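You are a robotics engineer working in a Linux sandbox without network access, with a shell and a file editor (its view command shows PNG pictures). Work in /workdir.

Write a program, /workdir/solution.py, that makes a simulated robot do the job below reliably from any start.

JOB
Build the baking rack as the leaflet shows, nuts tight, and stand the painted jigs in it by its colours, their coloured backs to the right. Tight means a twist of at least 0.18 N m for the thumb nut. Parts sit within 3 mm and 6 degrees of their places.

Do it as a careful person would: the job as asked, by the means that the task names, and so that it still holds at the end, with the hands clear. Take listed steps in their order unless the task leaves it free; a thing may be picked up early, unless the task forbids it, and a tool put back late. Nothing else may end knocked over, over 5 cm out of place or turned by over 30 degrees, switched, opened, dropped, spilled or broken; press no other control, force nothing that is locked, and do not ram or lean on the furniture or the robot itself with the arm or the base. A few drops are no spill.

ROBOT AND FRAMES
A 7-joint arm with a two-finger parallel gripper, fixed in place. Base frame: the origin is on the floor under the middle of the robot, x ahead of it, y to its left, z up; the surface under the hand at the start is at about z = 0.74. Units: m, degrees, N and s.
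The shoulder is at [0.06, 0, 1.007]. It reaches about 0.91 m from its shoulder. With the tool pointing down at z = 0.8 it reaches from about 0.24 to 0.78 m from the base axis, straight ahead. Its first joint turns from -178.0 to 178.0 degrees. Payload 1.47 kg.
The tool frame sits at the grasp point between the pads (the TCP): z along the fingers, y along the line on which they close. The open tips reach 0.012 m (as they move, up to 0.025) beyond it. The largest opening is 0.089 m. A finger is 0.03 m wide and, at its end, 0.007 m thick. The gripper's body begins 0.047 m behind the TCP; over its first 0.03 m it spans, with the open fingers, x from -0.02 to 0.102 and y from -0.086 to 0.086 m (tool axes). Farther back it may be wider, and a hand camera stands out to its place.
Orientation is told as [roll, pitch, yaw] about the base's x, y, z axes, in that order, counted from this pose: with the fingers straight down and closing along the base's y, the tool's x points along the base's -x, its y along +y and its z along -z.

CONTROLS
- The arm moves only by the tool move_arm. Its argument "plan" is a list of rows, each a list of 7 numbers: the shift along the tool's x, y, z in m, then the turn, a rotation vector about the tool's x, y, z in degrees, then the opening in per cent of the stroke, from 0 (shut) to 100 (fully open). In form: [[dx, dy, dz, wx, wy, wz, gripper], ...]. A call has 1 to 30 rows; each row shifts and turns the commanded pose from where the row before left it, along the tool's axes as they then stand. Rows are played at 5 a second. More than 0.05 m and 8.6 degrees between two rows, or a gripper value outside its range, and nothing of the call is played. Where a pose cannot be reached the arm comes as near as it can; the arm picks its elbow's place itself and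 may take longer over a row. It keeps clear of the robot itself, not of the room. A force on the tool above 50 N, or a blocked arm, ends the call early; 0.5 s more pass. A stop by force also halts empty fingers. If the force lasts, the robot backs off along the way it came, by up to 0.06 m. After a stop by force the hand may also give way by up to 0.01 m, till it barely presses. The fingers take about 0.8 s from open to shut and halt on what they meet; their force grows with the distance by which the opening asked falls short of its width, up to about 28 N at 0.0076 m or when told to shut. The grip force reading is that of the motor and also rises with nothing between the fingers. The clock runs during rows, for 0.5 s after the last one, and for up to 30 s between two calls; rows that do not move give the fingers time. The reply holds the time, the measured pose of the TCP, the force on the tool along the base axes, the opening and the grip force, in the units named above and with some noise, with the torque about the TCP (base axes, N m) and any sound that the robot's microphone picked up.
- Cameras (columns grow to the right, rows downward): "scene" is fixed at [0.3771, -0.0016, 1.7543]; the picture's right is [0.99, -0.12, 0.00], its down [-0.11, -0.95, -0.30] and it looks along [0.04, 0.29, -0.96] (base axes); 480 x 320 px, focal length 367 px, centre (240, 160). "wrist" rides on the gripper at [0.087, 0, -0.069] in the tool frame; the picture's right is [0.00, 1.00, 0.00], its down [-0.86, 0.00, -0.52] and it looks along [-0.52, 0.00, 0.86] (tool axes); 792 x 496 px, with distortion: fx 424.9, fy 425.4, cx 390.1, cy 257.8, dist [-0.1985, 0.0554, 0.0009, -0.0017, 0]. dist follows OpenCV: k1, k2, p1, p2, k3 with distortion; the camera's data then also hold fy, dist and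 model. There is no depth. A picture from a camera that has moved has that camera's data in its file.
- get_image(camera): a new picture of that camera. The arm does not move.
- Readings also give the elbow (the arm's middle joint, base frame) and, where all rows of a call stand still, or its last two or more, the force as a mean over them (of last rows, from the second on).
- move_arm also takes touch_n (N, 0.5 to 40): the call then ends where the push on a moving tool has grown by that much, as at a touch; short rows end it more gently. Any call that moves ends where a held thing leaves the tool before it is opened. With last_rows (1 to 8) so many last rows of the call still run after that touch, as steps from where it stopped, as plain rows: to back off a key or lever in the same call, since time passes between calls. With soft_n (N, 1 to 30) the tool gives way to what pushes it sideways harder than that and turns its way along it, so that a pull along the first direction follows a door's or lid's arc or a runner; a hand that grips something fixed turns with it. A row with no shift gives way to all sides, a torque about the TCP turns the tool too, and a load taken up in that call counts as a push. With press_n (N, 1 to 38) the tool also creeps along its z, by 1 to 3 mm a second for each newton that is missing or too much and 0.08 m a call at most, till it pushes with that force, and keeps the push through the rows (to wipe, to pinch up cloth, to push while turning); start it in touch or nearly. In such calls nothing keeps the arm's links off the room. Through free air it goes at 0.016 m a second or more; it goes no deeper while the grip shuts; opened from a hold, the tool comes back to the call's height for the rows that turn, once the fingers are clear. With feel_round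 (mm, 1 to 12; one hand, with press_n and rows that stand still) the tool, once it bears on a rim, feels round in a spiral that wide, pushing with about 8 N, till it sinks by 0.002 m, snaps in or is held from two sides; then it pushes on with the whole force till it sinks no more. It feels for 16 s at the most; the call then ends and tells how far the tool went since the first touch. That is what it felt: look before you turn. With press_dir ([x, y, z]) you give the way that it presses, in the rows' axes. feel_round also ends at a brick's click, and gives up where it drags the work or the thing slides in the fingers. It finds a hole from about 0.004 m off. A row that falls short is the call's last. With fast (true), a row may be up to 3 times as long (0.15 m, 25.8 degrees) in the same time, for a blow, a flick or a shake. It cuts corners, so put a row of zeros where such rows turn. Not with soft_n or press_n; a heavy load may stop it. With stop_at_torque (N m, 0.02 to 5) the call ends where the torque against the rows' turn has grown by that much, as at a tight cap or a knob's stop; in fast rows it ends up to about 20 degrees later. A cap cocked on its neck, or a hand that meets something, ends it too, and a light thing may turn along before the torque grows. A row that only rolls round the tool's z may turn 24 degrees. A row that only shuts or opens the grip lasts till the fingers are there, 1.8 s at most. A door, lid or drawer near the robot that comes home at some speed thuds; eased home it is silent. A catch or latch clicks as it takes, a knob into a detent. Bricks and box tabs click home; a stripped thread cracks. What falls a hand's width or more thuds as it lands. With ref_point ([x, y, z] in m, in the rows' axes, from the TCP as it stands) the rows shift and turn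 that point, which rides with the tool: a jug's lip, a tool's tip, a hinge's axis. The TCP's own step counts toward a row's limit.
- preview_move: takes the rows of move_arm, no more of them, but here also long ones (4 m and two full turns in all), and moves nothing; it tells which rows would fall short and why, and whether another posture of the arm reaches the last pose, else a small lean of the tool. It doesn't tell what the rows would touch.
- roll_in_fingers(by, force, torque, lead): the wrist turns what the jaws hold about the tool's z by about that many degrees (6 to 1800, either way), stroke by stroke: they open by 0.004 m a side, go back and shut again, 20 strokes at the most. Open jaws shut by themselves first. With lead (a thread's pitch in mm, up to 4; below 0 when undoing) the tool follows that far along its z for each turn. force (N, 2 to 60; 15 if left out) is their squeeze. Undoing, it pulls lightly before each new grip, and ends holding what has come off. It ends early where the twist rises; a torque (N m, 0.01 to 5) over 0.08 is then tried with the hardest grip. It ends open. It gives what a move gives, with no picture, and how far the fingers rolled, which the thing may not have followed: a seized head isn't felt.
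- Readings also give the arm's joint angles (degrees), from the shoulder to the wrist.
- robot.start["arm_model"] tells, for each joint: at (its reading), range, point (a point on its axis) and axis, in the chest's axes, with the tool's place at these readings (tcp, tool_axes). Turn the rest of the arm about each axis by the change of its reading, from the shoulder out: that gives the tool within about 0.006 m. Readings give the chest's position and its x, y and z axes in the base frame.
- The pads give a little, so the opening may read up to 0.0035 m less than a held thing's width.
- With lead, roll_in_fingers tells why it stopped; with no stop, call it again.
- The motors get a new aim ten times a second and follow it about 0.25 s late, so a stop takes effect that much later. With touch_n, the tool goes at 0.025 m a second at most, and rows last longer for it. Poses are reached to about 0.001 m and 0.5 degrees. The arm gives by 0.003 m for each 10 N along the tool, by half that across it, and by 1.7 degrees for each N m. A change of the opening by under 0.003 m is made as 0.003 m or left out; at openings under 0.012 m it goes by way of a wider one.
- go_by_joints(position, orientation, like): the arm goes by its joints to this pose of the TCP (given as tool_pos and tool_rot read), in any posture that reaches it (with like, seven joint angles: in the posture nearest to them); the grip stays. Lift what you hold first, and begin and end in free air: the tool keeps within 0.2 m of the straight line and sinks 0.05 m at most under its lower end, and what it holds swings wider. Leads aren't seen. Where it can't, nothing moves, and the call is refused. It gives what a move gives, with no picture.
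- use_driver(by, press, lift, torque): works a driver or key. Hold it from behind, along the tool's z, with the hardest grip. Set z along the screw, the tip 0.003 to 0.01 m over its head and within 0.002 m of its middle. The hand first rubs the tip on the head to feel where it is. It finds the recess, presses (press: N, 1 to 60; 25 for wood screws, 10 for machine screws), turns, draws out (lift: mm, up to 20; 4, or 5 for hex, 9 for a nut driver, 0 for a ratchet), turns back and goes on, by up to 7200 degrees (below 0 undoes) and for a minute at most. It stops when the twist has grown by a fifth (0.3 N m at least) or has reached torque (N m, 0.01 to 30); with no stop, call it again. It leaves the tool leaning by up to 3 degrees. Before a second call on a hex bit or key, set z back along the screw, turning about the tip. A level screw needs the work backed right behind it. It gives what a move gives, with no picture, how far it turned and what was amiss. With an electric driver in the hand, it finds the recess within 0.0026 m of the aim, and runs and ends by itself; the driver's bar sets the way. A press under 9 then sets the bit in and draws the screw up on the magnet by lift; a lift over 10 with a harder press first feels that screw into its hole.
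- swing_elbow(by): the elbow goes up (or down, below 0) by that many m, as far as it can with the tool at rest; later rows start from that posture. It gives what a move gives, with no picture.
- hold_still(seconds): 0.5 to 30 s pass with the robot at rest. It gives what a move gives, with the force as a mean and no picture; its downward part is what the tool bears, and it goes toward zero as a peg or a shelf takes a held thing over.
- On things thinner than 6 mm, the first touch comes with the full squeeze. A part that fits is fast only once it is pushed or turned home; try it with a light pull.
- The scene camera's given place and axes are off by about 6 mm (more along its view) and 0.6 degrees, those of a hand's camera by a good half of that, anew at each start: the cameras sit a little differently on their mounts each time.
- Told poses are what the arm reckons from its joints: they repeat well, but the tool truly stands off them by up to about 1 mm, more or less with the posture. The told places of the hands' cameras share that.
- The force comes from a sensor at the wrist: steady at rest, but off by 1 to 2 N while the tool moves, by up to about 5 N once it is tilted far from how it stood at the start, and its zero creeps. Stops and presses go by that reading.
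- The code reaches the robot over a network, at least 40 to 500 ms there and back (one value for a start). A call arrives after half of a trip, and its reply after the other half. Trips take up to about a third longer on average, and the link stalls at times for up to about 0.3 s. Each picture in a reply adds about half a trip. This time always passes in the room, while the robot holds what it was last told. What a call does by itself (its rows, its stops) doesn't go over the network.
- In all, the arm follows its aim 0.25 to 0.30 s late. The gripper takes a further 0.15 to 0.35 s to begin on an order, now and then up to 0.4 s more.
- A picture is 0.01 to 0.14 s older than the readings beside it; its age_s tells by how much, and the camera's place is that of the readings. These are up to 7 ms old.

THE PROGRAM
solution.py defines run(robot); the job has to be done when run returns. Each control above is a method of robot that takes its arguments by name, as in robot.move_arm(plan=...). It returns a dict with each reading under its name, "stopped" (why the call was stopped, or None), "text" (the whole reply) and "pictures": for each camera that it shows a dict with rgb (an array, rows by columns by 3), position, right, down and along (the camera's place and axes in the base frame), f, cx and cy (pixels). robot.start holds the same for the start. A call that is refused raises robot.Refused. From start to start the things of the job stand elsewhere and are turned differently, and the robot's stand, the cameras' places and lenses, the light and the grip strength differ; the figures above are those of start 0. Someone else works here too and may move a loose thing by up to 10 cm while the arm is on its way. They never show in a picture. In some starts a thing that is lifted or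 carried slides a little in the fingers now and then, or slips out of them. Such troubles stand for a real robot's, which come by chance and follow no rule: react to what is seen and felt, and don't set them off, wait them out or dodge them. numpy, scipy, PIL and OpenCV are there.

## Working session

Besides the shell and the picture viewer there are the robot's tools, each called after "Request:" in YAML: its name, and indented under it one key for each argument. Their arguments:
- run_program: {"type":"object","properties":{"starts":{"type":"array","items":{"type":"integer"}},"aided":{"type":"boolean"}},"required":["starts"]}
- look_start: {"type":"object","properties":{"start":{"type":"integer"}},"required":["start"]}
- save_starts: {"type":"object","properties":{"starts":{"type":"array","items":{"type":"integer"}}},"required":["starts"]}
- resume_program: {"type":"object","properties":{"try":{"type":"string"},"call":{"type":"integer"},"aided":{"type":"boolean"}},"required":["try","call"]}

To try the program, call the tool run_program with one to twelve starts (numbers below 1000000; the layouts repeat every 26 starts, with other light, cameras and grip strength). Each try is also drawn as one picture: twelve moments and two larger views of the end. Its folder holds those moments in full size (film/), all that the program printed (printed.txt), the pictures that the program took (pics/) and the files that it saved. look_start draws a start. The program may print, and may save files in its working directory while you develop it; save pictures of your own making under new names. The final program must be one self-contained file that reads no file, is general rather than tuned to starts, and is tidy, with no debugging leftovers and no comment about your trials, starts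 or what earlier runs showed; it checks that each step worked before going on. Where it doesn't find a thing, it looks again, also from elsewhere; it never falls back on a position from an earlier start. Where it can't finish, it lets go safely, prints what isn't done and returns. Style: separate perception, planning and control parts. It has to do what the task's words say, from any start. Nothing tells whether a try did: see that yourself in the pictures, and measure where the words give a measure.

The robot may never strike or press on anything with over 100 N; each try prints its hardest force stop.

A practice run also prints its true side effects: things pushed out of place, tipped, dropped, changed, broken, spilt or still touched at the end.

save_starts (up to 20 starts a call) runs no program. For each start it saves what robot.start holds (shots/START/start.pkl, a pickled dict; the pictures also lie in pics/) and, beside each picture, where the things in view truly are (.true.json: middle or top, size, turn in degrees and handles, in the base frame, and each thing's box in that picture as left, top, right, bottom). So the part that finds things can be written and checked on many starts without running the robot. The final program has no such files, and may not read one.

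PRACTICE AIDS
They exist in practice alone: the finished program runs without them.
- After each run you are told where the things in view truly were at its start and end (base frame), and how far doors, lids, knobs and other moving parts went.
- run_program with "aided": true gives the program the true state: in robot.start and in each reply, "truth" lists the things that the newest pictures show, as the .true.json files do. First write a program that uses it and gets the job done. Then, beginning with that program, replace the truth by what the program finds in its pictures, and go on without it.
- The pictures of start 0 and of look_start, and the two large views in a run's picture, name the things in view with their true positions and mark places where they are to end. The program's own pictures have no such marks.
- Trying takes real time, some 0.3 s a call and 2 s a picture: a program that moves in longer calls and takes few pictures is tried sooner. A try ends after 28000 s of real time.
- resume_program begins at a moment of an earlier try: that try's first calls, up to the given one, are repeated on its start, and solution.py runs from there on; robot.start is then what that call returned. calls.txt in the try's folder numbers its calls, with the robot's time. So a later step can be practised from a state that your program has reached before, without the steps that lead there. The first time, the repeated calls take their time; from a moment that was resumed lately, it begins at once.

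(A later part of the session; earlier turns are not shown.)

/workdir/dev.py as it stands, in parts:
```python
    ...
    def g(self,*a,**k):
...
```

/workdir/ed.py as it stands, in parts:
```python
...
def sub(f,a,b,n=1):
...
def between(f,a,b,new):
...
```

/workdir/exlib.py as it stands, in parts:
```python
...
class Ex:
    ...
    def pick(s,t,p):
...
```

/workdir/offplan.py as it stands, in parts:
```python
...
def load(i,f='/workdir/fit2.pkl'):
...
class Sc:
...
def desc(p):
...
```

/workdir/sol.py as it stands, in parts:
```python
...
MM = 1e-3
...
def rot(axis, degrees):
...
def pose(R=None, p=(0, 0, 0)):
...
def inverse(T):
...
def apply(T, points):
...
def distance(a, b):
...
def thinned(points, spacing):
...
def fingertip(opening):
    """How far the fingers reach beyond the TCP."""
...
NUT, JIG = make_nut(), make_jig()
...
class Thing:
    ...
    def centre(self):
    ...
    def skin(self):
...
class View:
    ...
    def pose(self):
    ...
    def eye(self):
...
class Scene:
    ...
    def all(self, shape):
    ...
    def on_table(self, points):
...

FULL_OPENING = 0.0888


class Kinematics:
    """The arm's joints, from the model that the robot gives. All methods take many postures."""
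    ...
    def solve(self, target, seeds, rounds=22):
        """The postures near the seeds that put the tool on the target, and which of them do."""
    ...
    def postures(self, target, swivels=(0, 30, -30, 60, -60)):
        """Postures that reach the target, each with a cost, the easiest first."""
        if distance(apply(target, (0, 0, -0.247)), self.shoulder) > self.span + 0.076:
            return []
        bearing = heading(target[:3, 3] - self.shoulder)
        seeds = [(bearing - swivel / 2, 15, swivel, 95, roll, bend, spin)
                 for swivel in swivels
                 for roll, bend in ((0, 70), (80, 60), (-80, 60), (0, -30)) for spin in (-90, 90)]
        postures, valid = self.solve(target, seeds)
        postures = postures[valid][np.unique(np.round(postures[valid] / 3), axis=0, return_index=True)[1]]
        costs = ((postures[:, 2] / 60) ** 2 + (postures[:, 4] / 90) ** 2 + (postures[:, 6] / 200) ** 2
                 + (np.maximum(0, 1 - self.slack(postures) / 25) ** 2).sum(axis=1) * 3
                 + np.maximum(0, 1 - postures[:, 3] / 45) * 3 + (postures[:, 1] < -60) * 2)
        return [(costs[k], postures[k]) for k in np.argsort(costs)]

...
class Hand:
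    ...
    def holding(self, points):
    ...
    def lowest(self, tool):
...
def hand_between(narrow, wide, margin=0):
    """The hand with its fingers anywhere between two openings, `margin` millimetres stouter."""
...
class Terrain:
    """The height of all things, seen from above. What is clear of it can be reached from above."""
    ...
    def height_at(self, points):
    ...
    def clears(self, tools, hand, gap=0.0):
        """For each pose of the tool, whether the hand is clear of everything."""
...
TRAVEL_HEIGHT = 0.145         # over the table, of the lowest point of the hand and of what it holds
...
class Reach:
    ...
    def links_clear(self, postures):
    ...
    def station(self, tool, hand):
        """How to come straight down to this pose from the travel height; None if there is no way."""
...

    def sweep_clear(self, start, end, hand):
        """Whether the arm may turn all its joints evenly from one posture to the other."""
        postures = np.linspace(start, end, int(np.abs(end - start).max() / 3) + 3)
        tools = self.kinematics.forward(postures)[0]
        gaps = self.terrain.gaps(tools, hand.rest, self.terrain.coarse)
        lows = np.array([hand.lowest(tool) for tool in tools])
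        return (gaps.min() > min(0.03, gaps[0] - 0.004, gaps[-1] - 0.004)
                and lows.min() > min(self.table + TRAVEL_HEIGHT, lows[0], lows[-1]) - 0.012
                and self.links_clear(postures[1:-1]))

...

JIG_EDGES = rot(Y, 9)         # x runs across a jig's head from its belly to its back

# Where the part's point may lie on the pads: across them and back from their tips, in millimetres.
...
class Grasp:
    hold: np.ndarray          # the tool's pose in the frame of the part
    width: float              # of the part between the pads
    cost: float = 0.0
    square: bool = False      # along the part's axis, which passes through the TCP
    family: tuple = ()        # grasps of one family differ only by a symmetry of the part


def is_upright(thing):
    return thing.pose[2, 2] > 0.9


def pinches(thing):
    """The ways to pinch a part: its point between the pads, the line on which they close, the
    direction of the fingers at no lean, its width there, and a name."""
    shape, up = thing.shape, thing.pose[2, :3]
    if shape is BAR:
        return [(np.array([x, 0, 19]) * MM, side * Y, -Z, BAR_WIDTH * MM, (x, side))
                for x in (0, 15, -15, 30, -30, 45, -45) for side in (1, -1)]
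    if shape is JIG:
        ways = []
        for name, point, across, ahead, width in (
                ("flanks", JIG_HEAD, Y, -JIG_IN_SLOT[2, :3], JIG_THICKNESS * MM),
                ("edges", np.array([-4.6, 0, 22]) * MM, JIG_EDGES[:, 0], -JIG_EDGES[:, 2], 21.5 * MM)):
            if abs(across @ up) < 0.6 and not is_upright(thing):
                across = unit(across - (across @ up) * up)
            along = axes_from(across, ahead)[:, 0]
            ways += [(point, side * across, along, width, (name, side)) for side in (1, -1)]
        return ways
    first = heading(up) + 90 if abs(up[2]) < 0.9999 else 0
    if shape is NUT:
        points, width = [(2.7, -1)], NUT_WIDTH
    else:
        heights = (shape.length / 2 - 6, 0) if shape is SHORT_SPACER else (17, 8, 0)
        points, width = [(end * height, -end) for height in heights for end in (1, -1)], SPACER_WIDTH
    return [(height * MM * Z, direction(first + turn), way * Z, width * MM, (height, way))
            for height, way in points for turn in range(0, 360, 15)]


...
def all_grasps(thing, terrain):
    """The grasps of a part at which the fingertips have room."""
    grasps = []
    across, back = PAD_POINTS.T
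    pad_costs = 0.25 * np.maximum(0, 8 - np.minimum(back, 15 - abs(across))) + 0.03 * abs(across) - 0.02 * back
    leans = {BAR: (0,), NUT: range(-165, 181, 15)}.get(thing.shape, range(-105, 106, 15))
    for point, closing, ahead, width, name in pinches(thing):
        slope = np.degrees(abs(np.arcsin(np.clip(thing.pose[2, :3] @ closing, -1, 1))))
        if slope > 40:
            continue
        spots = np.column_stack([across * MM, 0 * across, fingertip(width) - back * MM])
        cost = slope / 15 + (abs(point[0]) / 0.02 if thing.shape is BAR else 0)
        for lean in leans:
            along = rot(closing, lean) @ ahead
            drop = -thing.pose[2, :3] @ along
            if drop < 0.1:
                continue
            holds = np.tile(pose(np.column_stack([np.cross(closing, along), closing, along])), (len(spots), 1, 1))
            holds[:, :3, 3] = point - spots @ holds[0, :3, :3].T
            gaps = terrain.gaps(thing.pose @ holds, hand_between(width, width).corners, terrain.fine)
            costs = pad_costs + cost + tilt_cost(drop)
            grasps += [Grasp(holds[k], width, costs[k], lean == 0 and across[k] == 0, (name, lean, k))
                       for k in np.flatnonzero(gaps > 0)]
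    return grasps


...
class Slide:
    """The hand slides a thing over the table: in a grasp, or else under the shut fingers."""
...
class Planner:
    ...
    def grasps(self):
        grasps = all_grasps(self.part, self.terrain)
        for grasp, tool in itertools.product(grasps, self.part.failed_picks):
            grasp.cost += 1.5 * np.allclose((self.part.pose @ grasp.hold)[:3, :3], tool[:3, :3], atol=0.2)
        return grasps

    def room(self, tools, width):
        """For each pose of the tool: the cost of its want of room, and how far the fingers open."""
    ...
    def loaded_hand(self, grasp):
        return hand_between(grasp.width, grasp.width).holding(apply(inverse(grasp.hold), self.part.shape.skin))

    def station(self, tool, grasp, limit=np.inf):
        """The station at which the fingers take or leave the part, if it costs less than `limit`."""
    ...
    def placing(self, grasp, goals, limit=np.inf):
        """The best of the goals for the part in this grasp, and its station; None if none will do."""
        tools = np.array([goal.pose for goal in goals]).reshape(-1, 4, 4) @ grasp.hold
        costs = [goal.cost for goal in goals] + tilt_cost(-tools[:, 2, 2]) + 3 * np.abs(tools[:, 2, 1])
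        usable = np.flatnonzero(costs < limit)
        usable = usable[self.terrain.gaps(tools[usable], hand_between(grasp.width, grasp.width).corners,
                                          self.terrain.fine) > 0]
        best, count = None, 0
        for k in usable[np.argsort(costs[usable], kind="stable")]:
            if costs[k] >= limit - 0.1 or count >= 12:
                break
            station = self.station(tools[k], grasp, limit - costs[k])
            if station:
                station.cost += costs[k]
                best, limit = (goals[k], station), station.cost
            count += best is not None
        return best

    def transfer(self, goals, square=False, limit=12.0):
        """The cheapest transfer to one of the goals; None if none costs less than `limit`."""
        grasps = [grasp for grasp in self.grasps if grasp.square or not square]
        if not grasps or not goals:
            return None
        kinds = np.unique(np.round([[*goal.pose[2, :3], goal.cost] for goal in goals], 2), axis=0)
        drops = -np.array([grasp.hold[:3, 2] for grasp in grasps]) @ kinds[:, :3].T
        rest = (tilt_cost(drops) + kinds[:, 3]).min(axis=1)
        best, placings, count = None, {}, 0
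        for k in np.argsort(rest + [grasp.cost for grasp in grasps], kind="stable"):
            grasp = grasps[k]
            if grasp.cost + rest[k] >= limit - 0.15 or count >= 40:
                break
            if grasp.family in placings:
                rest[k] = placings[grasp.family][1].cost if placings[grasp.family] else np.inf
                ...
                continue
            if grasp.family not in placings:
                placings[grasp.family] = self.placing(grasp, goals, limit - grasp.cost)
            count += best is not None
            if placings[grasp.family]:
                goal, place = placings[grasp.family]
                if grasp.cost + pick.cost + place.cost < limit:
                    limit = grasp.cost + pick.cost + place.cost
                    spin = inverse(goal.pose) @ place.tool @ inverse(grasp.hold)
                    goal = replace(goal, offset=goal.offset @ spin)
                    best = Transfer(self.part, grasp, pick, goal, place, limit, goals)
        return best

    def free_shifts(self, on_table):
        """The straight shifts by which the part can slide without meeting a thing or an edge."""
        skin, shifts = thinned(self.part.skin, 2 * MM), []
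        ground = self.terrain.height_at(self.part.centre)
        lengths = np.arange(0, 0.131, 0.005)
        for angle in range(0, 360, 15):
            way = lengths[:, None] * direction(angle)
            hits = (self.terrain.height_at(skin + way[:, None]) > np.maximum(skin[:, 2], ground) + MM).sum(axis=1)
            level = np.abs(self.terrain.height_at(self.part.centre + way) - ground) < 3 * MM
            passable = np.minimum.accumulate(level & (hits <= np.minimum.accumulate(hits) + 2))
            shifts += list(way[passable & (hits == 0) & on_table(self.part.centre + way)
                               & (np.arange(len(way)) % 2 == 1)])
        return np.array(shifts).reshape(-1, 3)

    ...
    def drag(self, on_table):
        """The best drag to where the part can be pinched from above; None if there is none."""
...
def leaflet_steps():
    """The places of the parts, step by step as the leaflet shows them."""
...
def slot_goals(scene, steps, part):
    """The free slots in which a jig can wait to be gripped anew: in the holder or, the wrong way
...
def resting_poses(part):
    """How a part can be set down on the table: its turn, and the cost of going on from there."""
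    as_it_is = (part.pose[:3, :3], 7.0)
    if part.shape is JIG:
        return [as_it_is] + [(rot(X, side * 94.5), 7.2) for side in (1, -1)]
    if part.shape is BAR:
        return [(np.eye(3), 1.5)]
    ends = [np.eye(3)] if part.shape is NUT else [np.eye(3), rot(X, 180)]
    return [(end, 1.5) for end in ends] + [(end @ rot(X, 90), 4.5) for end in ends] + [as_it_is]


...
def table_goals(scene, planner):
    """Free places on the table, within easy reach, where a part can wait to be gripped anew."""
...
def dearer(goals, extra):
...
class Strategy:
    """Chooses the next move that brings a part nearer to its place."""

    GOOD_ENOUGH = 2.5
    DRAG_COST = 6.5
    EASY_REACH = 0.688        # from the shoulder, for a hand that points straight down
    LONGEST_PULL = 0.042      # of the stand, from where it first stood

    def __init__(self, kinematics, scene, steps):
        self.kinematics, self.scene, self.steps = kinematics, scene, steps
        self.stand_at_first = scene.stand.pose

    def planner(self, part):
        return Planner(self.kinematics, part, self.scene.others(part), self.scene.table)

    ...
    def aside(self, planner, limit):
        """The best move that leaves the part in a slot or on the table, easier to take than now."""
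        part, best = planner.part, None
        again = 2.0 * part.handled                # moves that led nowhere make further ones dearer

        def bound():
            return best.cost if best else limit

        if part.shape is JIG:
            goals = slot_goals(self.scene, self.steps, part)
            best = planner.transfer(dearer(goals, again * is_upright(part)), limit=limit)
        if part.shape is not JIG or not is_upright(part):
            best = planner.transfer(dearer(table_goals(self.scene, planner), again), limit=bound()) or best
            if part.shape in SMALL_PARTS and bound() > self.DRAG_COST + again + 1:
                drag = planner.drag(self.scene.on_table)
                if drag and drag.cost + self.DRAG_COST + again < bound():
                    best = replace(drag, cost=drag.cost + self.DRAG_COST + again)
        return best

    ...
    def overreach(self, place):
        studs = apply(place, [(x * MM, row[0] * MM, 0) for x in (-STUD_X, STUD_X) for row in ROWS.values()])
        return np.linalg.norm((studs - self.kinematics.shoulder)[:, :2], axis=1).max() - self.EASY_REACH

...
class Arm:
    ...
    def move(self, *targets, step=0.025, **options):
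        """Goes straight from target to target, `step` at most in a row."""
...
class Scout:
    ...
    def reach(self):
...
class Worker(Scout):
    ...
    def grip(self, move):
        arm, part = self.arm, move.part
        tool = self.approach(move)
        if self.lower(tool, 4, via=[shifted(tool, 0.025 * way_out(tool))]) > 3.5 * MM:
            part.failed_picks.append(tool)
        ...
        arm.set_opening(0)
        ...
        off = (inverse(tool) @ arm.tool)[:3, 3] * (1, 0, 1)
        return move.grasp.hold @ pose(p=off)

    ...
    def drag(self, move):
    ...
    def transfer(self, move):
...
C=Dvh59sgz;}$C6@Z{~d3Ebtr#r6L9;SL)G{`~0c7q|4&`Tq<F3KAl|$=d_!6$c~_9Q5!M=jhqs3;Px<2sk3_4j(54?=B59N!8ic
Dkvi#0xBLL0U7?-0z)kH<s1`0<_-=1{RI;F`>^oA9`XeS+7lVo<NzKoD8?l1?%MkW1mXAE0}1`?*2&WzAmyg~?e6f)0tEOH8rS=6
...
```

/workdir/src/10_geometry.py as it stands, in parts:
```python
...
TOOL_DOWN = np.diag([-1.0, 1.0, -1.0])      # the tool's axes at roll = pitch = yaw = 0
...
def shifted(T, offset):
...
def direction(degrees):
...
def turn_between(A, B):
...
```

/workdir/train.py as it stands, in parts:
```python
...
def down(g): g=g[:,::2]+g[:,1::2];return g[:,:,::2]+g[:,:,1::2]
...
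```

```bash
cd /workdir; cat ed.py; cat > t.py <<'E'
from ed import *
sub('55','''    family: tuple = ()        # grasps of one family differ only by a symmetry of the part
''','''    family: tuple = ()        # grasps of one family differ only by a symmetry of the part
    carried: np.ndarray = None    # the hold once the part has settled between the shut fingers

    def __post_init__(self):
        if self.carried is None:
            self.carried = self.hold
''')
sub('55','''JIG_EDGES = rot(Y, 9)         # x runs across a jig's head from its belly to its back
''','''JIG_EDGES = pose(rot(Y, 9), np.array([-4.6, 0, 22]) * MM)     # x runs across a jig's head, belly to back
FACET_ANGLE = 13.5            # belly and back are ridges: pinched there, a jig spins onto a facet
''')
sub('55','''def pinches(thing):''','''def by_the_edges(hold):
    return abs(hold[0, 1]) > 0.7


def on_facet(hold, side):
    """The hold on a jig's edges once the jig has spun onto the facet on this side of its back."""
    x, y, _ = JIG_EDGES[:3, :3].T @ hold[:3, 1]
    spin = side * FACET_ANGLE - np.degrees(np.arctan(y / x))
    return JIG_EDGES @ pose(rot(Z, spin)) @ inverse(JIG_EDGES) @ hold


def settled(thing, hold):
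    """The hold after the fingers have shut. A lying jig spins so that its back goes down."""
    if thing.shape is JIG and by_the_edges(hold):
        return on_facet(hold, 1 if thing.pose[2, 1] > 0 else -1)
    return hold


def pinches(thing):''')
sub('55','''("edges", np.array([-4.6, 0, 22]) * MM, JIG_EDGES[:, 0], -JIG_EDGES[:, 2], 21.5 * MM)):''','''("edges", JIG_EDGES[:3, 3], JIG_EDGES[:3, 0], -JIG_EDGES[:3, 2], 21.5 * MM)):''')
sub('55','''            grasps += [Grasp(holds[k], width, costs[k], lean == 0 and across[k] == 0, (name, lean, k))
                       for k in np.flatnonzero(gaps > 0)]''','''            spin = settled(thing, holds[0]) @ inverse(holds[0])
            grasps += [Grasp(holds[k], width, costs[k], lean == 0 and across[k] == 0, (name, lean, k),
                             spin @ holds[k]) for k in np.flatnonzero(gaps > 0)]''')
sub('55','holding(apply(inverse(grasp.hold), self.part.shape.skin))','holding(apply(inverse(grasp.carried), self.part.shape.skin))')
sub('55','reshape(-1, 4, 4) @ grasp.hold','reshape(-1, 4, 4) @ grasp.carried')
sub('55','drops = -np.array([grasp.hold[:3, 2] for grasp in grasps])','drops = -np.array([grasp.carried[:3, 2] for grasp in grasps])')
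sub('55','spin = inverse(goal.pose) @ place.tool @ inverse(grasp.hold)','spin = inverse(goal.pose) @ place.tool @ inverse(grasp.carried)')
sub('57','''        return [as_it_is] + [(rot(X, side * 94.5), 7.2) for side in (1, -1)]''','''        return [as_it_is] + [(rot(X, side * 93) @ rot(Z, -side * spin), 7.2)
                             for side in (1, -1) for spin in (0, FACET_ANGLE)]''')
sub('70','return move.grasp.hold @ pose(p=off)','return move.grasp.carried @ pose(p=off)')
E
python t.py; python build.py; (for i in $(seq 0 25); do timeout 400 python offplan.py $i; done > off2.log 2>&1 &) ; sleep 560; cat off2.log
```

```text
import glob
def sub(f,a,b,n=1):
    f=glob.glob('/workdir/src/'+f+'*')[0] if f[:2].isdigit() else '/workdir/'+f
    s=open(f).read();assert a in s,(f,a);assert n!=1 or s.count(a)==1,('multi',f,a);open(f,'w').write(s.replace(a,b))
def between(f,a,b,new):
    "replace from the start of a up to (not including) b; b None = end"
    f=glob.glob('/workdir/src/'+f+'*')[0] if f[:2].isdigit() else '/workdir/'+f
    s=open(f).read();assert s.count(a)==1,(f,a,s.count(a));i=s.index(a);j=len(s) if b is None else s.index(b,i+1);open(f,'w').write(s[:i]+new+s[j:])
0 16s none:nut | j:S16>74/7.3 F1>3/0.2 | j:H60>29/6.7 F1>3/0.2 | j:drag15,0/8.5 H31>59/5.5 F1>3/0.1 | j:*drag85,0/10.0 FAIL[[-176.0, 73.0, 6.0]] | j:H27>59/4.9 F1>3/0.2
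1 19s j:H29>59/4.7 F1>3/0.1 | j:T4>5/8.3 H50>44/5.8 F1>3/0.1 | j:H45>44/6.0 F1>3/0.1 | j:T1>5/9.0 H50>44/5.8 F1>3/0.1 | j:drag25,0/8.6 H32>59/4.9 F1>3/0.2
2 24s l:*drag25,0/11.4 *T1>5/11.6 F15>15/-0.0 | s:T1>1/5.7 F60>30/4.5 | j:H50>44/6.0 F1>3/0.2 | j:S29>59/6.5 F1>3/0.1 | j:H29>59/5.0 F1>3/0.0 | j:drag25,0/8.8 S15>74/6.3 F1>3/0.2 | j:drag65,0/9.9 T2>5/10.7 H35>59/5.3 F1>3/0.0
3 27s l:*drag35,0/9.9 *T1>5/11.2 F1>1/-0.1 | n:F22>1/2.6 | n:T12>45/3.8 F1>1/-0.1 | j:H60>29/5.9 F1>3/0.1 | j:F35>59/6.2 | j:F14>74/8.0 | j:H43>44/5.2 F1>3/0.0 | j:drag65,0/9.2 H14>74/5.4 F1>3/0.1 | j:drag15,0/8.5 T1>5/10.5 T5>5/12.3 H35>59/4.9 F1>3/0.2
4 25s n:T7>45/4.0 F1>1/-0.0 | j:drag35,0/8.8 H23>59/3.9 F1>3/0.1 | j:H30>59/6.1 F1>3/0.1 | j:drag15,0/8.7 H25>59/4.5 F1>3/0.1 | j:drag25,0/10.6 T1>5/11.1 H35>59/5.3 F1>3/0.1 | j:T1>5/9.3 H35>59/5.3 F1>3/0.1
5 38s l:*drag45,0/12.2 *T1>5/11.3 F1>1/-0.2 | n:T19>30/3.7 F1>1/-0.0 | n:T32>15/7.9 F1>1/-0.0 | j:H50>44/5.7 F1>3/0.1 | j:H45>44/5.7 F1>3/0.1 | j:H44>44/6.0 F1>3/0.1 | j:S15>74/6.8 F1>3/0.2 | j:drag25,0/8.6 H29>59/4.7 F1>3/0.1 | j:FAIL[[-308.0, -9.0, 6.0]] | j:drag15,0/8.5 H61>29/5.6 F1>3/0.1
6 19s l:*drag55,0/9.4 *T1>5/10.6 F1>1/-0.2 | n:T9>15/2.7 F1>1/-0.0 | j:H35>59/5.4 F1>3/0.1 | j:H29>59/5.1 F1>3/0.1 | j:H45>44/7.7 F1>3/0.1 | j:drag25,0/8.8 H28>59/5.3 F1>3/0.1
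7 31s l:*drag35,0/10.6 *T15>10/11.3 NOROUTE1 F15>15/0.2 | s:F30>30/3.5 | b:*pull42,12/0.0>5 F1>1/0.1 | j:H35>59/4.8 F1>3/0.1 | j:H30>59/6.4 F1>3/0.1 | j:H15>74/7.7 F1>3/0.2 | j:H30>59/5.8 F1>3/0.1 | j:drag35,0/10.0 H15>74/6.9 F1>3/0.1 | j:H14>74/8.0 F1>3/0.1
8 35s l:*T15>10/9.3 F30>30/0.5 | s:F45>45/3.9 | b:*pull43,9/0.0>-0 F1>1/0.0 | n:T15>15/2.4 F1>1/-0.0 | n:T30>30/3.1 F1>1/-0.1 | j:H35>59/4.9 F1>3/0.1 | j:H30>59/5.4 F1>3/0.1 | j:H15>74/7.5 F1>3/0.1 | j:H15>74/6.2 F1>3/0.1 | j:T1>5/8.2 H35>59/5.0 F1>3/0.1
9 77s l:*drag15,0/10.4 *T1>5/11.5 F30>30/0.3 | s:T30>30/7.3 T1>1/7.3 T1>1/9.3 T1>1/11.3 T1>1/13.3 T1>1/15.3 T1>1/17.3 *drag15,0/9.4 *H15>74/6.7 *H25>59/5.0 FAIL[[-169.0, -203.0, 7.0]] | b:*pull35,0/0.0>-0 F1>1/-0.1 | n:T1>1/1.6 F1>1/-0.0 | n:T1>1/1.6 F1>1/-0.0 | n:drag25,0/8.0 T5>5/9.3 T5>5/11.4 T5>5/13.4 T5>5/15.3 T5>5/17.4 FAIL[[18.0, -183.0, 13.0]] | j:F20>74/6.0 | j:H22>59/4.5 F1>3/0.1 | j:drag15,0/8.9 H30>59/5.1 F1>3/0.1
10 37s l:*H6>74/7.6 *H45>44/6.8 *drag55,0/10.0 *T2>5/10.5 F30>30/0.5 | b:*pull40,0/0.0>0 F1>1/0.0 | n:T15>15/3.0 F1>1/-0.0 | j:H30>59/5.3 F1>3/0.1 | j:H35>59/5.2 F1>3/0.1 | j:drag35,0/9.5 H44>44/5.1 F1>3/0.2 | j:drag25,0/9.2 S1>89/9.5 F1>3/0.2 | j:FAIL[[-272.0, 108.0, 6.0]]
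11 39s l:*drag15,0/10.8 *T15>10/11.0 *T1>5/10.2 F1>1/-0.1 | b:*pull19,0/0.0>-1 F1>1/0.1 | j:H35>59/5.1 F1>3/0.1 | j:H35>59/5.0 F1>3/0.1 | j:H30>59/5.2 F1>3/0.0 | j:drag5,0/8.5 drag95,0/10.2 H29>59/4.9 F1>3/0.1 | j:H30>59/5.2 F1>3/0.1 | j:H15>74/7.0 F1>3/0.0 | j:T1>5/10.3 H20>74/6.1 F1>3/0.0
12 78s l:*drag25,0/10.3 *T14>20/11.5 F1>1/-0.2 | s:T17>15/6.3 T1>1/7.4 T1>1/9.2 T1>1/11.4 T1>1/13.2 T1>1/15.4 T1>1/17.2 *T1>1/1.6 *T1>1/1.4 *T1>1/1.4 *T1>1/3.5 *T1>1/3.6 LOOP | n:drag15,0/8.1 T1>1/9.2 T1>1/11.3 T1>1/13.3 T1>1/15.3 T1>1/17.3 FAIL[[53.0, -167.0, 13.0]] | j:H15>74/7.9 NOROUTE2 F1>3/0.1 NOROUTE1 | j:H35>59/5.0 F1>3/0.1 | j:*H1>3/1.6 FAIL[[-158.0, -12.0, 6.0]] | j:drag55,0/10.8 T1>5/10.3 H20>74/5.6 F1>3/0.2 | j:drag15,0/8.9 H45>44/5.9 F1>3/0.2 | j:drag25,0/8.8 H28>59/5.2 F1>3/0.1 | j:drag25,0/9.4 H15>74/7.2 NOROUTE2 F1>3/0.0 NOROUTE1
13 23s l:*drag15,0/9.1 *T8>5/11.1 *T3>5/9.5 F1>1/-0.1 | j:H30>59/5.2 F1>3/0.1 | j:H30>59/4.5 F1>3/0.0 | j:S20>74/6.5 F1>3/0.2 | j:H50>44/5.7 F1>3/0.1 | j:H29>59/5.0 F1>3/0.1
14 48s l:*T1>5/10.1 *drag75,0/10.9 F1>1/-0.2 | n:T1>1/1.6 F1>1/-0.0 | n:T4>5/5.3 T1>1/6.8 T1>1/8.8 T1>1/10.8 T1>1/12.8 T1>1/14.8 T1>1/16.8 FAIL[[-42.0, -160.0, 13.0]] | j:H35>59/7.8 F1>3/0.1 | j:T1>5/10.3 H35>59/5.5 F1>3/0.1 | j:drag25,0/9.0 H45>44/6.3 F1>3/0.1 | j:drag15,0/8.7 H30>59/8.1 F1>3/0.1 | j:drag35,0/9.6 H29>59/5.8 F1>3/0.0 | j:drag35,0/9.8 H44>44/6.6 F1>3/0.1
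```

```bash
cd /workdir; cat plan_view.py dbg1.py; sleep 420; tail -n +16 off2.log | sed -E 's/ F1>3\/0\.[0-9]//g; s/\| j:[HS][0-9]+>[0-9]+\/[0-9.]+ //g'
```

```text
from offplan import *
def draw(th,F,extra=(),s=1.0,u=(-350,400),v=(-280,230)):
    im=np.full((int((v[1]-v[0])*s),int((u[1]-u[0])*s),3),(70,100,140),'u1')
    P=[];C=[]
    col={'blue':(255,80,0),'bronze':(30,90,200),'pink':(200,100,255),'green':(0,200,0)}
    for t in th:
        p=apply(inverse(F),t.skin)*1e3;p=p[p[:,2]<150];P.append(p);c=np.array(col.get(t.colour,(0,200,255) if 'spacer' in t.name else (255,255,0) if t.shape is NUT else (230,230,230)))
        C.append(c*(0.55+0.45*np.clip(p[:,2:]/40,0,1)) if t.shape not in SMALL_PARTS else np.tile(c,(len(p),1)))
    P=np.vstack(P);C=np.vstack(C);o=np.argsort(P[:,2]);P=P[o];C=C[o]
    for dx,dy in((0,0),(1,0),(0,1),(1,1)):
        x=((P[:,0]-u[0])*s).astype(int)+dx;y=((v[1]-P[:,1])*s).astype(int)+dy;ok=(x>=0)&(y>=0)&(x<im.shape[1])&(y<im.shape[0]);im[y[ok],x[ok]]=C[ok]
    for pts in extra:
        p=apply(inverse(F),pts)*1e3;cv2.polylines(im,[np.c_[(p[:,0]-u[0])*s,(v[1]-p[:,1])*s].astype('i4')],True,(0,0,255),1)
    return im
if __name__=='__main__':
    ims=[]
    for i in map(int,sys.argv[1:]):
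        th,kin=load(i);sc=Sc(th,i);im=draw(th,sc.F,[circle(.69,0,kin.shoulder[:2],200)],s=.62);cv2.putText(im,str(i),(5,20),0,.7,(255,255,255),2);ims.append(im)
    while len(ims)%3: ims.append(0*ims[0])
    cv2.imwrite('v/a.png',np.vstack([np.hstack(ims[k:k+3]) for k in range(0,len(ims),3)]))
from offplan import *
import collections
i=int(sys.argv[1]);uv=np.array(list(map(float,sys.argv[2:4])))
th,kin=load(i);sc=Sc(th,i);steps=leaflet_steps();st=Strategy(kin,sc,steps)
t=min(th,key=lambda t:np.linalg.norm(apply(inverse(sc.F),t.centre)[:2]*1e3-uv))
print(t.name,(apply(inverse(sc.F),t.centre)*1e3).round(),(inverse(sc.F)@t.pose)[:3,:3].round(2), t.skin[:,2].min())
P=st.planner(t);G=P.grasps;print(len(G),collections.Counter(g.family[:2] for g in G))
ok=[g for g in G if P.room((t.pose@g.hold)[None],g.width)[0][0]<9];print('room',len(ok),collections.Counter(g.family[:2] for g in ok))
ok2=[g for g in ok if P.station(t.pose@g.hold,g)];print('station',len(ok2),collections.Counter(g.family[:2] for g in ok2))
for name,goals in(('slot',slot_goals(sc,steps,t)),('table',table_goals(sc,P))):
    m=P.transfer(goals,limit=30);print(name,len(goals),m and (desc(m),m.grasp.family,round(m.grasp.cost,1),round(m.pick.cost,1),round(m.place.cost,1)))
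for g in ok2: print(g.family,round(g.cost,1),round(P.station(t.pose@g.hold,g).cost,1),tilt(t.pose@g.hold),end='; ')
15 22s j:H45>44/6.0 | j:drag25,0/8.8 H45>44/5.9 | j:T19>10/9.5 H35>59/5.2 | j:drag25,0/9.8 S1>89/9.6 | j:FAIL[[-279.0, -98.0, 9.0]]
16 33s l:*drag15,0/10.3 *T2>5/11.5 F1>1/-0.1 | none:nut | j:T1>5/9.3 S20>74/6.1 | j:T2>5/8.9 H20>74/5.5 | j:drag25,0/9.1 H60>29/5.4 | j:drag25,0/9.2 H15>74/6.2 NOROUTE2 NOROUTE1
17 18s l:*drag65,0/10.8 *T1>5/11.4 F1>1/-0.1 | j:H30>59/5.1
18 35s l:*drag65,0/12.3 *T15>10/11.3 F1>1/-0.1 | j:drag25,0/9.5 S15>74/8.7 | j:drag115,0/10.8 F12>74/8.1 | j:T1>5/9.0 H35>59/4.9 | j:drag25,0/8.8 T1>5/10.2 H35>59/4.9
19 30s l:*drag45,0/9.3 *H15>74/7.4 NOROUTE2 F29>60/3.2 NOROUTE1 | l:F44>45/4.2 | b:*pull40,9/0.0>-1 F1>1/0.0 | none:nut | j:drag45,0/9.8 S14>74/5.8 NOROUTE2 NOROUTE1 | j:*drag45,0/10.8 drag45,0/13.0 drag75,0/13.1 *T14>10/10.9 FAIL[[-309.0, 173.0, 6.0]] | j:H35>59/4.9
20 20s b:*pull35,0/0.0>-2 F1>1/0.0 | j:drag35,0/9.6 H30>59/5.3 | j:FAIL[[-276.0, 205.0, 6.0]]
21 13s l:*drag25,0/12.7 *H2>89/8.7 NOROUTE2 F1>1/-0.1 NOROUTE1 | j:drag35,0/9.7 H44>44/7.3
22 22s n:T15>45/4.4 F1>1/-0.0 | j:T1>5/8.5 H35>59/6.0 | j:*S15>74/6.7 FAIL[[-194.0, 32.0, 6.0]] | j:T1>5/9.7 H35>59/4.9
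23 31s l:T23>15/9.1 *drag75,0/11.0 *drag25,0/9.8 *T1>5/10.8 F15>15/0.0 | l:F30>60/4.3 | b:*pull17,0/0.0>-1 F1>1/0.1 | n:T8>45/4.4 F1>1/-0.1 | n:T1>6/5.1 T1>1/6.7 T1>1/8.7 T1>1/10.7 T1>1/12.7 T1>1/14.7 T1>1/16.7 FAIL[[-40.0, -172.0, 12.0]] NOROUTE2 NOROUTE1 | j:drag25,0/8.6 H30>59/4.7 | j:drag25,0/8.6 H30>59/4.5 NOROUTE2 NOROUTE1 | j:*T18>10/9.0 FAIL[[-264.0, 107.0, 6.0]] NOROUTE2 NOROUTE1
24 18s b:*pull42,6/0.0>-1 F1>1/0.1 | n:T16>30/3.8 F1>1/-0.1 | j:*drag25,0/10.5 FAIL[[-228.0, 84.0, 6.0]] | j:T14>10/11.1 H35>59/4.8 | j:FAIL[[-289.0, 97.0, 6.0]]
25 12s none:nut | j:drag25,0/9.0 H44>44/6.5
```

```bash
cd /workdir; python plan_view.py 0 5 10 12 15 19 20 22 24
```

```text
(no output)
```

View /workdir/v/a.png

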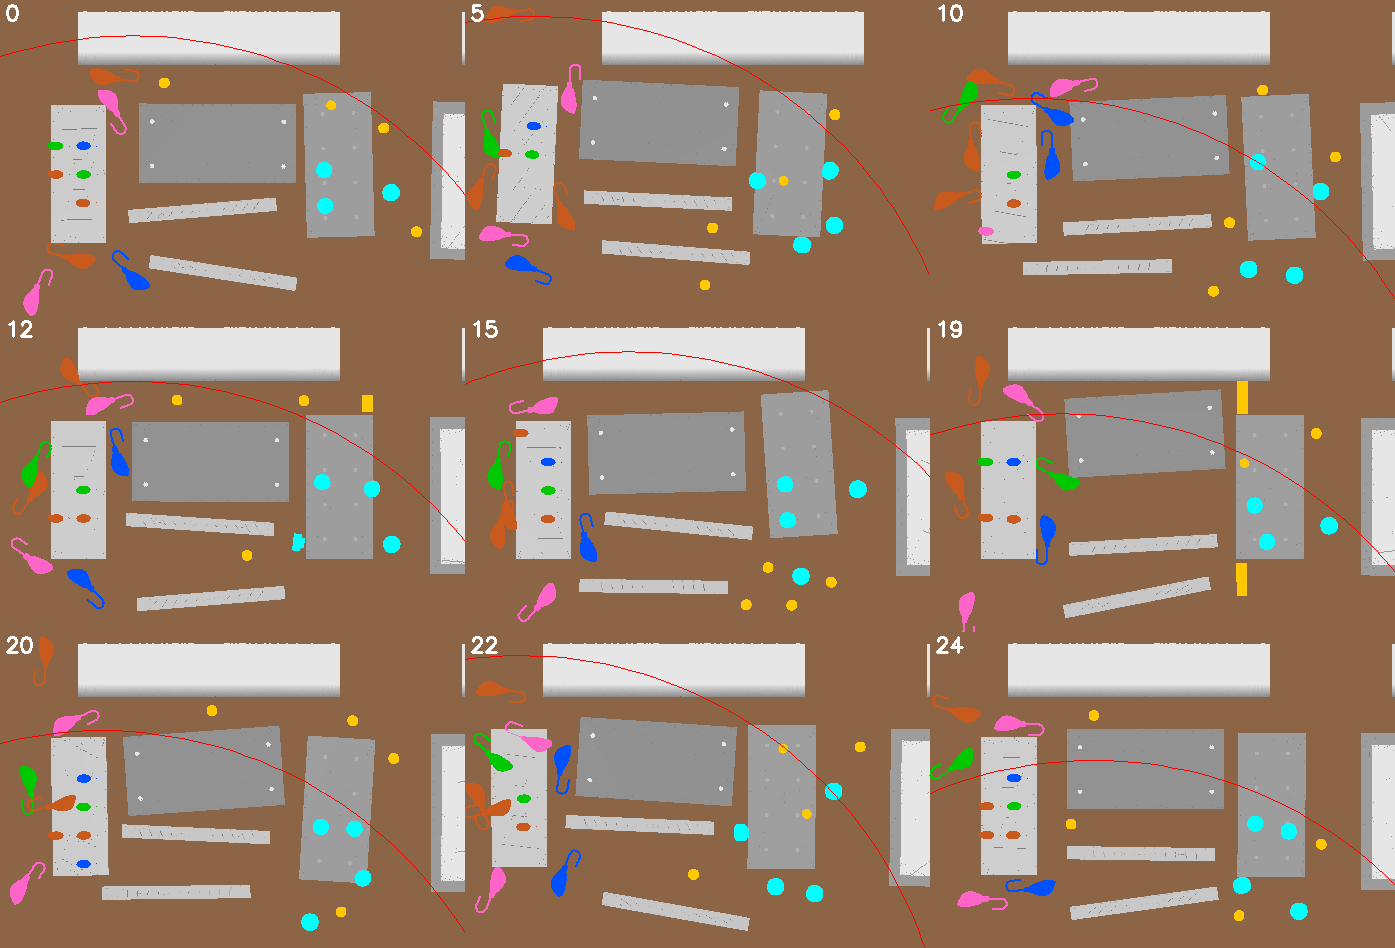

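```bash
cd /workdir; cat > dbg1.py <<'E'
from offplan import *
import collections
def dbg(i,uv,fail=False):
    th,kin=load(i)
    if fail:
        L,_=pickle.load(open(f'v/fail{i}.pkl','rb'))
        for t,(n,T,b) in zip(th,L): t.pose=T;t.built_in=b
    sc=Sc(th,i);steps=leaflet_steps();st=Strategy(kin,sc,steps)
    t=min(th,key=lambda t:np.linalg.norm(apply(inverse(sc.F),t.centre)[:2]*1e3-uv))
    print('==',i,t.name,(apply(inverse(sc.F),t.centre)*1e3).round(),'up',t.pose[2,:3].round(2),'low %.1f'%(t.skin[:,2].min()*1e3-740),'r %.3f'%distance(t.centre[:2],kin.shoulder[:2]),'q %.2f'%t.quality)
    P=st.planner(t);G=P.grasps;C=lambda G:dict(collections.Counter(str(g.family[0][0])[:2]+str(g.family[1]) for g in G))
    ok=[g for g in G if P.room((t.pose@g.hold)[None],g.width)[0][0]<9];print(' n',len(G),'room',C(ok))
    ok2=[g for g in ok if P.station(t.pose@g.hold,g)];print(' station',C(ok2))
    for name,goals in(('slot',slot_goals(sc,steps,t) if t.shape is JIG else []),('table',table_goals(sc,P))):
        m=P.transfer(goals,limit=30);print(' ',name,len(goals),m and (desc(m),m.grasp.family[:2],round(m.grasp.cost,1),round(m.pick.cost,1),round(m.place.cost,1)),end='')
    d=P.drag(sc.on_table);print(' shifts',len(P.free_shifts(sc.on_table)),'drag',d and desc(d))
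    return P,t,sc,st
if __name__=='__main__':
    for a in sys.argv[1:]:
        i,u,v=map(int,a.split(',')[:3]);dbg(i,np.array([u,v]),a.endswith('f'))
E
python dbg1.py 0,-176,73,f 5,-308,-9,f 10,-272,108,f 12,-158,-12 15,-279,-98,f 19,-309,173,f 20,-276,205,f 22,-194,32 23,-264,107,f 24,-228,84,f 24,-289,97,f 14,-42,-160,f 9,-169,-203,f
```

```text
== 0 pink jig [-176.   73.    6.] up [-0.03  1.    0.01] low 0.0 r 0.591 q 1.00
 n 0 room {}
 station {}
  slot 20 None  table 180 None shifts 32 drag None
== 5 green jig [-308.   -9.    6.] up [0.01 1.   0.01] low 0.0 r 0.483 q 1.00
 n 0 room {}
 station {}
  slot 20 None  table 180 None shifts 16 drag None
== 10 bronze jig [-272.  108.    6.] up [-0.    1.   -0.01] low 0.0 r 0.731 q 1.00
 n 46 room {'ed-105': 3, 'ed-90': 10, 'ed-75': 3, 'ed-60': 2, 'ed-45': 1, 'ed-30': 2, 'ed60': 2, 'ed75': 3, 'ed90': 10, 'ed105': 3}
 station {}
  slot 20 None  table 180 None shifts 111 drag None
== 12 blue jig [-158.  -12.    6.] up [-0.01  1.   -0.01] low 0.0 r 0.555 q 1.00
 n 0 room {}
 station {}
  slot 13 None  table 133 None shifts 38 drag None
== 15 bronze jig [-279.  -98.    9.] up [0.63 0.77 0.1 ] low 0.0 r 0.461 q 1.00
 n 0 room {}
 station {}
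  slot 20 None  table 180 None shifts 71 drag None
== 19 pink jig [-309.  173.    6.] up [-0.02  1.    0.01] low 0.0 r 0.809 q 1.00
 n 44 room {'ed-105': 1, 'ed-90': 10, 'ed-75': 3, 'ed-60': 2, 'ed-45': 1, 'ed-30': 1, 'ed60': 2, 'ed75': 3, 'ed90': 10, 'ed105': 2}
 station {}
  slot 20 None  table 175 None shifts 101 drag None
== 20 bronze jig [-276.  205.    6.] up [-0.05  1.    0.04] low 0.0 r 0.829 q 1.00
 n 42 room {}
 station {}
  slot 20 None  table 180 None shifts 143 drag None
== 22 blue jig [-194.   32.    6.] up [-0.02 -1.    0.04] low 0.0 r 0.533 q 1.00
 n 10 room {}
 station {}
  slot 7 None  table 131 None shifts 55 drag None
== 23 pink jig [-264.  107.    6.] up [-0.    1.    0.01] low -0.0 r 0.735 q 1.00
 n 44 room {'ed-105': 3, 'ed-90': 10, 'ed-75': 3, 'ed-60': 2, 'ed-45': 1, 'ed-30': 1, 'ed60': 2, 'ed75': 3, 'ed90': 10, 'ed105': 3}
 station {}
  slot 20 None  table 149 None shifts 106 drag None
== 24 pink jig [-228.   84.    6.] up [-0.01  1.    0.  ] low 0.0 r 0.764 q 1.00
 n 0 room {}
 station {}
  slot 20 None  table 180 None shifts 75 drag None
== 24 bronze jig [-289.   97.    6.] up [-0.04  1.    0.01] low 0.0 r 0.790 q 1.00
 n 36 room {'ed-105': 3, 'ed-90': 10, 'ed-75': 3, 'ed-60': 2, 'ed75': 3, 'ed90': 10, 'ed105': 3}
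 station {}
  slot 20 None  table 180 None shifts 142 drag None
== 14 nut [ -42. -160.   13.] up [0. 1. 0.] low 0.0 r 0.408 q 1.00
 n 334 room {'2.60': 6, '2.75': 19, '2.90': 37, '2.105': 19, '2.120': 13, '2.135': 9, '2.150': 9, '2.-120': 13, '2.-105': 19, '2.-90': 37, '2.-75': 19, '2.-60': 13, '2.-45': 9}
 station {'2.60': 6, '2.75': 19, '2.90': 37, '2.105': 19, '2.120': 13, '2.135': 9, '2.150': 9, '2.-120': 13, '2.-105': 19, '2.-90': 37, '2.-75': 19, '2.-60': 13, '2.-45': 9}
  slot 0 None  table 144 ('T1>1/4.8', ((2.7, -1), -90), np.float64(-0.2), np.float64(0.1), np.float64(4.9)) shifts 252 drag None
== 9 short spacer [-169. -203.    7.] up [0. 1. 0.] low 0.0 r 0.385 q 1.00
 n 232 room {'-6-90': 4, '-6-75': 4, '-6-60': 3, '-6-45': 2, '-6-30': 2, '-660': 3, '-675': 4, '-690': 4, '090': 6, '0105': 1, '0-105': 1, '0-90': 6, '0-75': 1, '0-60': 3, '0-45': 2, '0-30': 2, '060': 3, '075': 1}
 station {'-6-90': 4, '-6-75': 4, '-6-60': 3, '-6-45': 2, '-6-30': 2, '-660': 3, '-675': 4, '-690': 4, '090': 6, '0105': 1, '0-105': 1, '0-90': 6, '0-75': 1, '0-60': 3, '0-45': 2, '0-30': 2, '060': 3, '075': 1}
  slot 0 None  table 252 ('T1>1/5.7', ((-6.0, 1), 90), np.float64(0.8), np.float64(0.2), np.float64(4.7)) shifts 178 drag drag25,0/1.0
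```

```bash
cd /workdir; sed -n 1,90p src/10_geometry.py | grep -E "^def |^[A-Z]"; cat > t.py <<'E'
from ed import *
between('55','    def free_shifts(self, on_table):',None,'''    def sliding(self, shift, turn, steps=12):
        """The motions, one after the other, of the part as it is shifted and turned about its centre."""
        centre = self.part.centre
        return np.array([pose(p=centre + share * shift) @ pose(rot(Z, share * turn)) @ pose(p=-centre)
                         for share in np.linspace(0, 1, steps)])

    def free_slides(self, on_table):
        """The ways along which the part can slide without meeting a thing or an edge."""
        skin, centre = thinned(self.part.skin, 3 * MM), self.part.centre
        ground = self.terrain.height_at(centre)
        slides = [(length * direction(angle), 0) for angle in range(0, 360, 15) for length in np.arange(1, 14) / 100]
        if self.part.pose[2, 2] < 0.5:
            shifts = [length * direction(angle) for angle in range(0, 360, 30) for length in (0.02, 0.045, 0.08)]
            slides += itertools.product([0 * Z] + shifts, (30, -30, 55, -55, 80, -80))
        ways = []
        for shift, turn in slides:
            way = self.sliding(shift, turn)
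            points = skin @ way[:, :3, :3].transpose(0, 2, 1) + way[:, None, :3, 3]
            hits = (self.terrain.height_at(points) > np.maximum(skin[:, 2], ground) + MM).sum(axis=1)
            middles = way[:, :3, :3] @ centre + way[:, :3, 3]
            if (hits[-1] == 0 and (hits <= np.minimum.accumulate(hits) + 1).all() and on_table(middles[-1])
                    and (np.abs(self.terrain.height_at(middles) - ground) < 3 * MM).all()):
                ways.append(way)
        return np.array(ways)

    def presses(self):
        """The poses in which the shut fingers bear on the top of the part, and their costs."""
        skin = self.part.skin
        near = skin[np.linalg.norm((skin - self.part.centre)[:, :2], axis=1) < 8 * MM]
        top = near[near[:, 2] > near[:, 2].max() - 0.4 * MM].mean(axis=0)
        bearings = [(np.eye(3), (x, y), 0.06 * abs(x) + 0.15 * abs(y)) for x in (0, 7, -7, 11, -11) for y in (0, 4, -4)]
        for lean in (15, -15, 30, -30, 45, -45):
            side = np.sign(lean)
            bearings += [(rot(Y, lean), (-15 * side, 0), 1 + abs(lean) / 60),
                         (rot(X, lean), (0, 7.6 * side), 1.3 + abs(lean) / 60)]
        tools, costs = [], []
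        for (lean, spot, cost), yaw in itertools.product(bearings, range(0, 360, 15)):
            axes = rot(Z, yaw) @ TOOL_DOWN @ lean
            tools.append(pose(axes, top - axes @ (spot[0] * MM, spot[1] * MM, fingertip(0))))
            costs.append(cost + self.tried(tools[-1]))
        tools, costs = np.array(tools), np.array(costs)
        usable = self.terrain.clears(tools, hand_between(0, 0)) & (self.reach.overstretch(tools) < 0.02)
        return tools[usable], costs[usable] + ~self.terrain.clears(tools[usable], hand_between(0, 0, 3))

    def awkwardness(self, motions):
        """How hard the part is to pinch after each of the motions."""
        bare = all_grasps(self.part, Terrain([], self.terrain.height_at(self.part.centre), np.zeros(3)))
        if not bare:
            bare = [Grasp(inverse(self.part.pose) @ pose(TOOL_DOWN, self.part.centre + 0.03 * Z), 0.03)]
        samples = {grasp.family[:2]: grasp for grasp in sorted(bare, key=lambda grasp: -grasp.cost)}
        costs = []
        for grasp in sorted(samples.values(), key=lambda grasp: grasp.cost)[:14]:
            tools = motions @ self.part.pose @ grasp.hold
            costs.append(np.minimum(self.room(tools, grasp.width)[0], 6) + 100 * self.reach.overstretch(tools))
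        return np.min(costs, axis=0) + 2 * np.minimum(costs, 2).mean(axis=0)

    def drag(self, on_table):
        """The best drag to where the part is easier to pinch; None if there is none."""
        ways, hand = self.free_slides(on_table), hand_between(0, 0)
        tools, press_costs = self.presses()
        if not len(ways) or not len(tools):
            return None
        here, *there = self.awkwardness(np.array([np.eye(4), *ways[:, -1]]))
        efforts = [15 * distance(apply(end, self.part.centre), self.part.centre) + turn_between(end, np.eye(4)) / 40
                   for end in ways[:, -1]]
        costs = np.where(np.array(there) < here - 0.5, np.add(there, efforts), np.inf)
        station = functools.lru_cache(None)(lambda press: self.reach.station(tools[press], hand))
        best, limit = None, np.inf
        for k in np.argsort(costs)[:120]:
            left = np.flatnonzero(costs[k] + press_costs < limit)
            left = left[self.reach.overstretch(ways[k, -1] @ tools[left]) < 0.02]
            for motion in ways[k, :0:-1]:
                left = left[self.terrain.clears(motion @ tools[left], hand)]
            for press in left[np.argsort(press_costs[left])][:30]:
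                cost = costs[k] + press_costs[press] + (station(press).cost if station(press) else np.inf)
                if cost < limit and self.reach.follows(station(press), ways[k, ::-4][::-1] @ tools[press], hand):
                    best, limit = Slide(self.part, None, station(press), ways[k, -1] @ tools[press], cost), cost
        return best
''')
sub('55','''        for grasp, tool in itertools.product(grasps, self.part.failed_picks):
            grasp.cost += 1.5 * np.allclose((self.part.pose @ grasp.hold)[:3, :3], tool[:3, :3], atol=0.2)
        return grasps
''','''        for grasp in grasps:
            grasp.cost += self.tried(self.part.pose @ grasp.hold)
        return grasps

    def tried(self, tool):
        """The cost of coming at the part once more in a way that has failed."""
        return sum(1.5 * (np.abs(tool - failed)[:3, :3].max() < 0.2) for failed in self.part.failed_picks)
''')
sub('50','''    def sweep_clear(self''','''    def overstretch(self, tools):
        """For each pose of the tool, by how much its wrist is farther off than is easy to reach."""
        wrists = tools[:, :3, 3] - WRIST_SETBACK * tools[:, :3, 2] - self.kinematics.shoulder
        along = np.einsum("ni,ni->n", wrists, tools[:, :3, 2])
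        across = np.linalg.norm(np.cross(wrists, tools[:, :3, 2]), axis=1)
        return np.maximum(0, np.hypot(along, across - WRIST_OFFSET) + WRIST_OFFSET - EASY_REACH)

    def follows(self, station, tools, hand):
        """Whether the arm can go on from a station through these poses, and up again."""
        rise = max(0.0, self.table + TRAVEL_HEIGHT - hand.lowest(tools[-1]))
        way = [station.posture]
        for tool in (station.tool, *tools, shifted(tools[-1], rise * Z)):
            solved, valid = self.kinematics.solve(tool, way[-1:], 10)
            if not valid[0] or np.abs(solved[0] - way[-1]).max() > 60:
                return False
            way.append(solved[0])
        return self.links_clear(way[1:])

    def sweep_clear(self''')
sub('50','''FULL_OPENING = 0.0888
''','''FULL_OPENING = 0.0888
WRIST_SETBACK, WRIST_OFFSET = 0.247, 0.076        # of the wrist: behind the TCP, and from the tool's axis
EASY_REACH = 0.688                                # from the shoulder, for a hand that points straight down
''')
sub('50','distance(apply(target, (0, 0, -0.247)), self.shoulder) > self.span + 0.076','distance(apply(target, -WRIST_SETBACK * Z), self.shoulder) > self.span + WRIST_OFFSET')
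sub('57','''    EASY_REACH = 0.688        # from the shoulder, for a hand that points straight down
''','')
sub('57','self.EASY_REACH','EASY_REACH')
sub('57','''    ends = [np.eye(3)] if part.shape is NUT else [np.eye(3), rot(X, 180)]
    return [(end, 1.5) for end in ends] + [(end @ rot(X, 90), 4.5) for end in ends] + [as_it_is]''','''    if part.shape is NUT:
        return [(np.eye(3), 1.5), (rot(X, 46), 3.5), as_it_is]
    ends = [np.eye(3), rot(X, 180)]
    return [(end, 1.5) for end in ends] + [(end @ rot(X, 90), 4.5) for end in ends] + [as_it_is]''')
sub('57','''            best = planner.transfer(dearer(table_goals(self.scene, planner), again), limit=bound()) or best
''','''            goals = [replace(goal, cost=goal.cost + again * (rising(goal.pose) < rising(part.pose) + 0.2))
                     for goal in table_goals(self.scene, planner)]
            best = planner.transfer(goals, limit=bound()) or best
''')
sub('57','''        def bound():
            return best.cost if best else limit
''','''        def bound():
            return best.cost if best else limit

        def rising(place):
            return place[2, 2] if part.shape is NUT else abs(place[2, 2])
''')
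sub('dbg1.py',"len(P.free_shifts(sc.on_table))","len(P.free_slides(sc.on_table)),'presses',len(P.presses()[0])")
E
python t.py; python build.py; time python dbg1.py 0,-176,73,f 5,-308,-9,f 10,-272,108,f 12,-158,-12 15,-279,-98,f 19,-309,173,f 20,-276,205,f 22,-194,32 23,-264,107,f 24,-228,84,f 24,-289,97,f 14,-42,-160,f | grep -v -E "^ (n|station)"; tail -2 train3.log
```

```text
MM = 1e-3
X, Y, Z = np.eye(3)
TOOL_DOWN = np.diag([-1.0, 1.0, -1.0])      # the tool's axes at roll = pitch = yaw = 0
def unit(v):
def rot(axis, degrees):
def rotvec(R):
def turn_onto(a, b):
def pose(R=None, p=(0, 0, 0)):
def flat_pose(x, y, z, yaw):
def level(T, z):
def inverse(T):
def apply(T, points):
def shifted(T, offset):
def twist(step):
def axes_from(z, x):
def angle_between(a, b):
def heading(v):
def direction(degrees):
def distance(a, b):
def turn_between(A, B):
def blend(A, B, share):
== 0 pink jig [-176.   73.    6.] up [-0.03  1.    0.01] low 0.0 r 0.591 q 1.00
  slot 20 None  table 180 None shifts 43 presses 94 drag None
== 5 green jig [-308.   -9.    6.] up [0.01 1.   0.01] low 0.0 r 0.483 q 1.00
  slot 20 None  table 180 None shifts 13 presses 156 drag None
== 10 bronze jig [-272.  108.    6.] up [-0.    1.   -0.01] low 0.0 r 0.731 q 1.00
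  slot 20 None  table 180 None shifts 160 presses 79 drag drag48,30/6.4
== 12 blue jig [-158.  -12.    6.] up [-0.01  1.   -0.01] low 0.0 r 0.555 q 1.00
  slot 13 None  table 133 None shifts 21 presses 181 drag None
== 15 bronze jig [-279.  -98.    9.] up [0.63 0.77 0.1 ] low 0.0 r 0.461 q 1.00
  slot 20 None  table 180 None shifts 99 presses 26 drag drag30,0/2.1
== 19 pink jig [-309.  173.    6.] up [-0.02  1.    0.01] low 0.0 r 0.809 q 1.00
  slot 20 None  table 175 None shifts 171 presses 26 drag drag81,55/8.4
== 20 bronze jig [-276.  205.    6.] up [-0.05  1.    0.04] low 0.0 r 0.829 q 1.00
  slot 20 None  table 180 None shifts 245 presses 7 drag drag80,0/7.7
== 22 blue jig [-194.   32.    6.] up [-0.02 -1.    0.04] low 0.0 r 0.533 q 1.00
  slot 7 None  table 131 None shifts 48 presses 231 drag None
== 23 pink jig [-264.  107.    6.] up [-0.    1.    0.01] low -0.0 r 0.735 q 1.00
  slot 20 None  table 149 None shifts 135 presses 74 drag drag24,30/6.1
== 24 pink jig [-228.   84.    6.] up [-0.01  1.    0.  ] low 0.0 r 0.764 q 1.00
  slot 20 None  table 180 None shifts 86 presses 35 drag drag80,30/11.9
== 24 bronze jig [-289.   97.    6.] up [-0.04  1.    0.01] low 0.0 r 0.790 q 1.00
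  slot 20 None  table 180 None shifts 256 presses 27 drag drag110,0/6.2
== 14 nut [ -42. -160.   13.] up [0. 1. 0.] low 0.0 r 0.408 q 1.00
  slot 0 None  table 144 ('T15>29/5.4', ((2.7, -1), -75), np.float64(0.9), np.float64(0.4), np.float64(4.1)) shifts 456 presses 636 drag None
7206 0.27 0.8634 3.21
8084 0.33 0.8825 4.16
real	0m48.078s
user	0m36.551s
sys	0m1.056s
```

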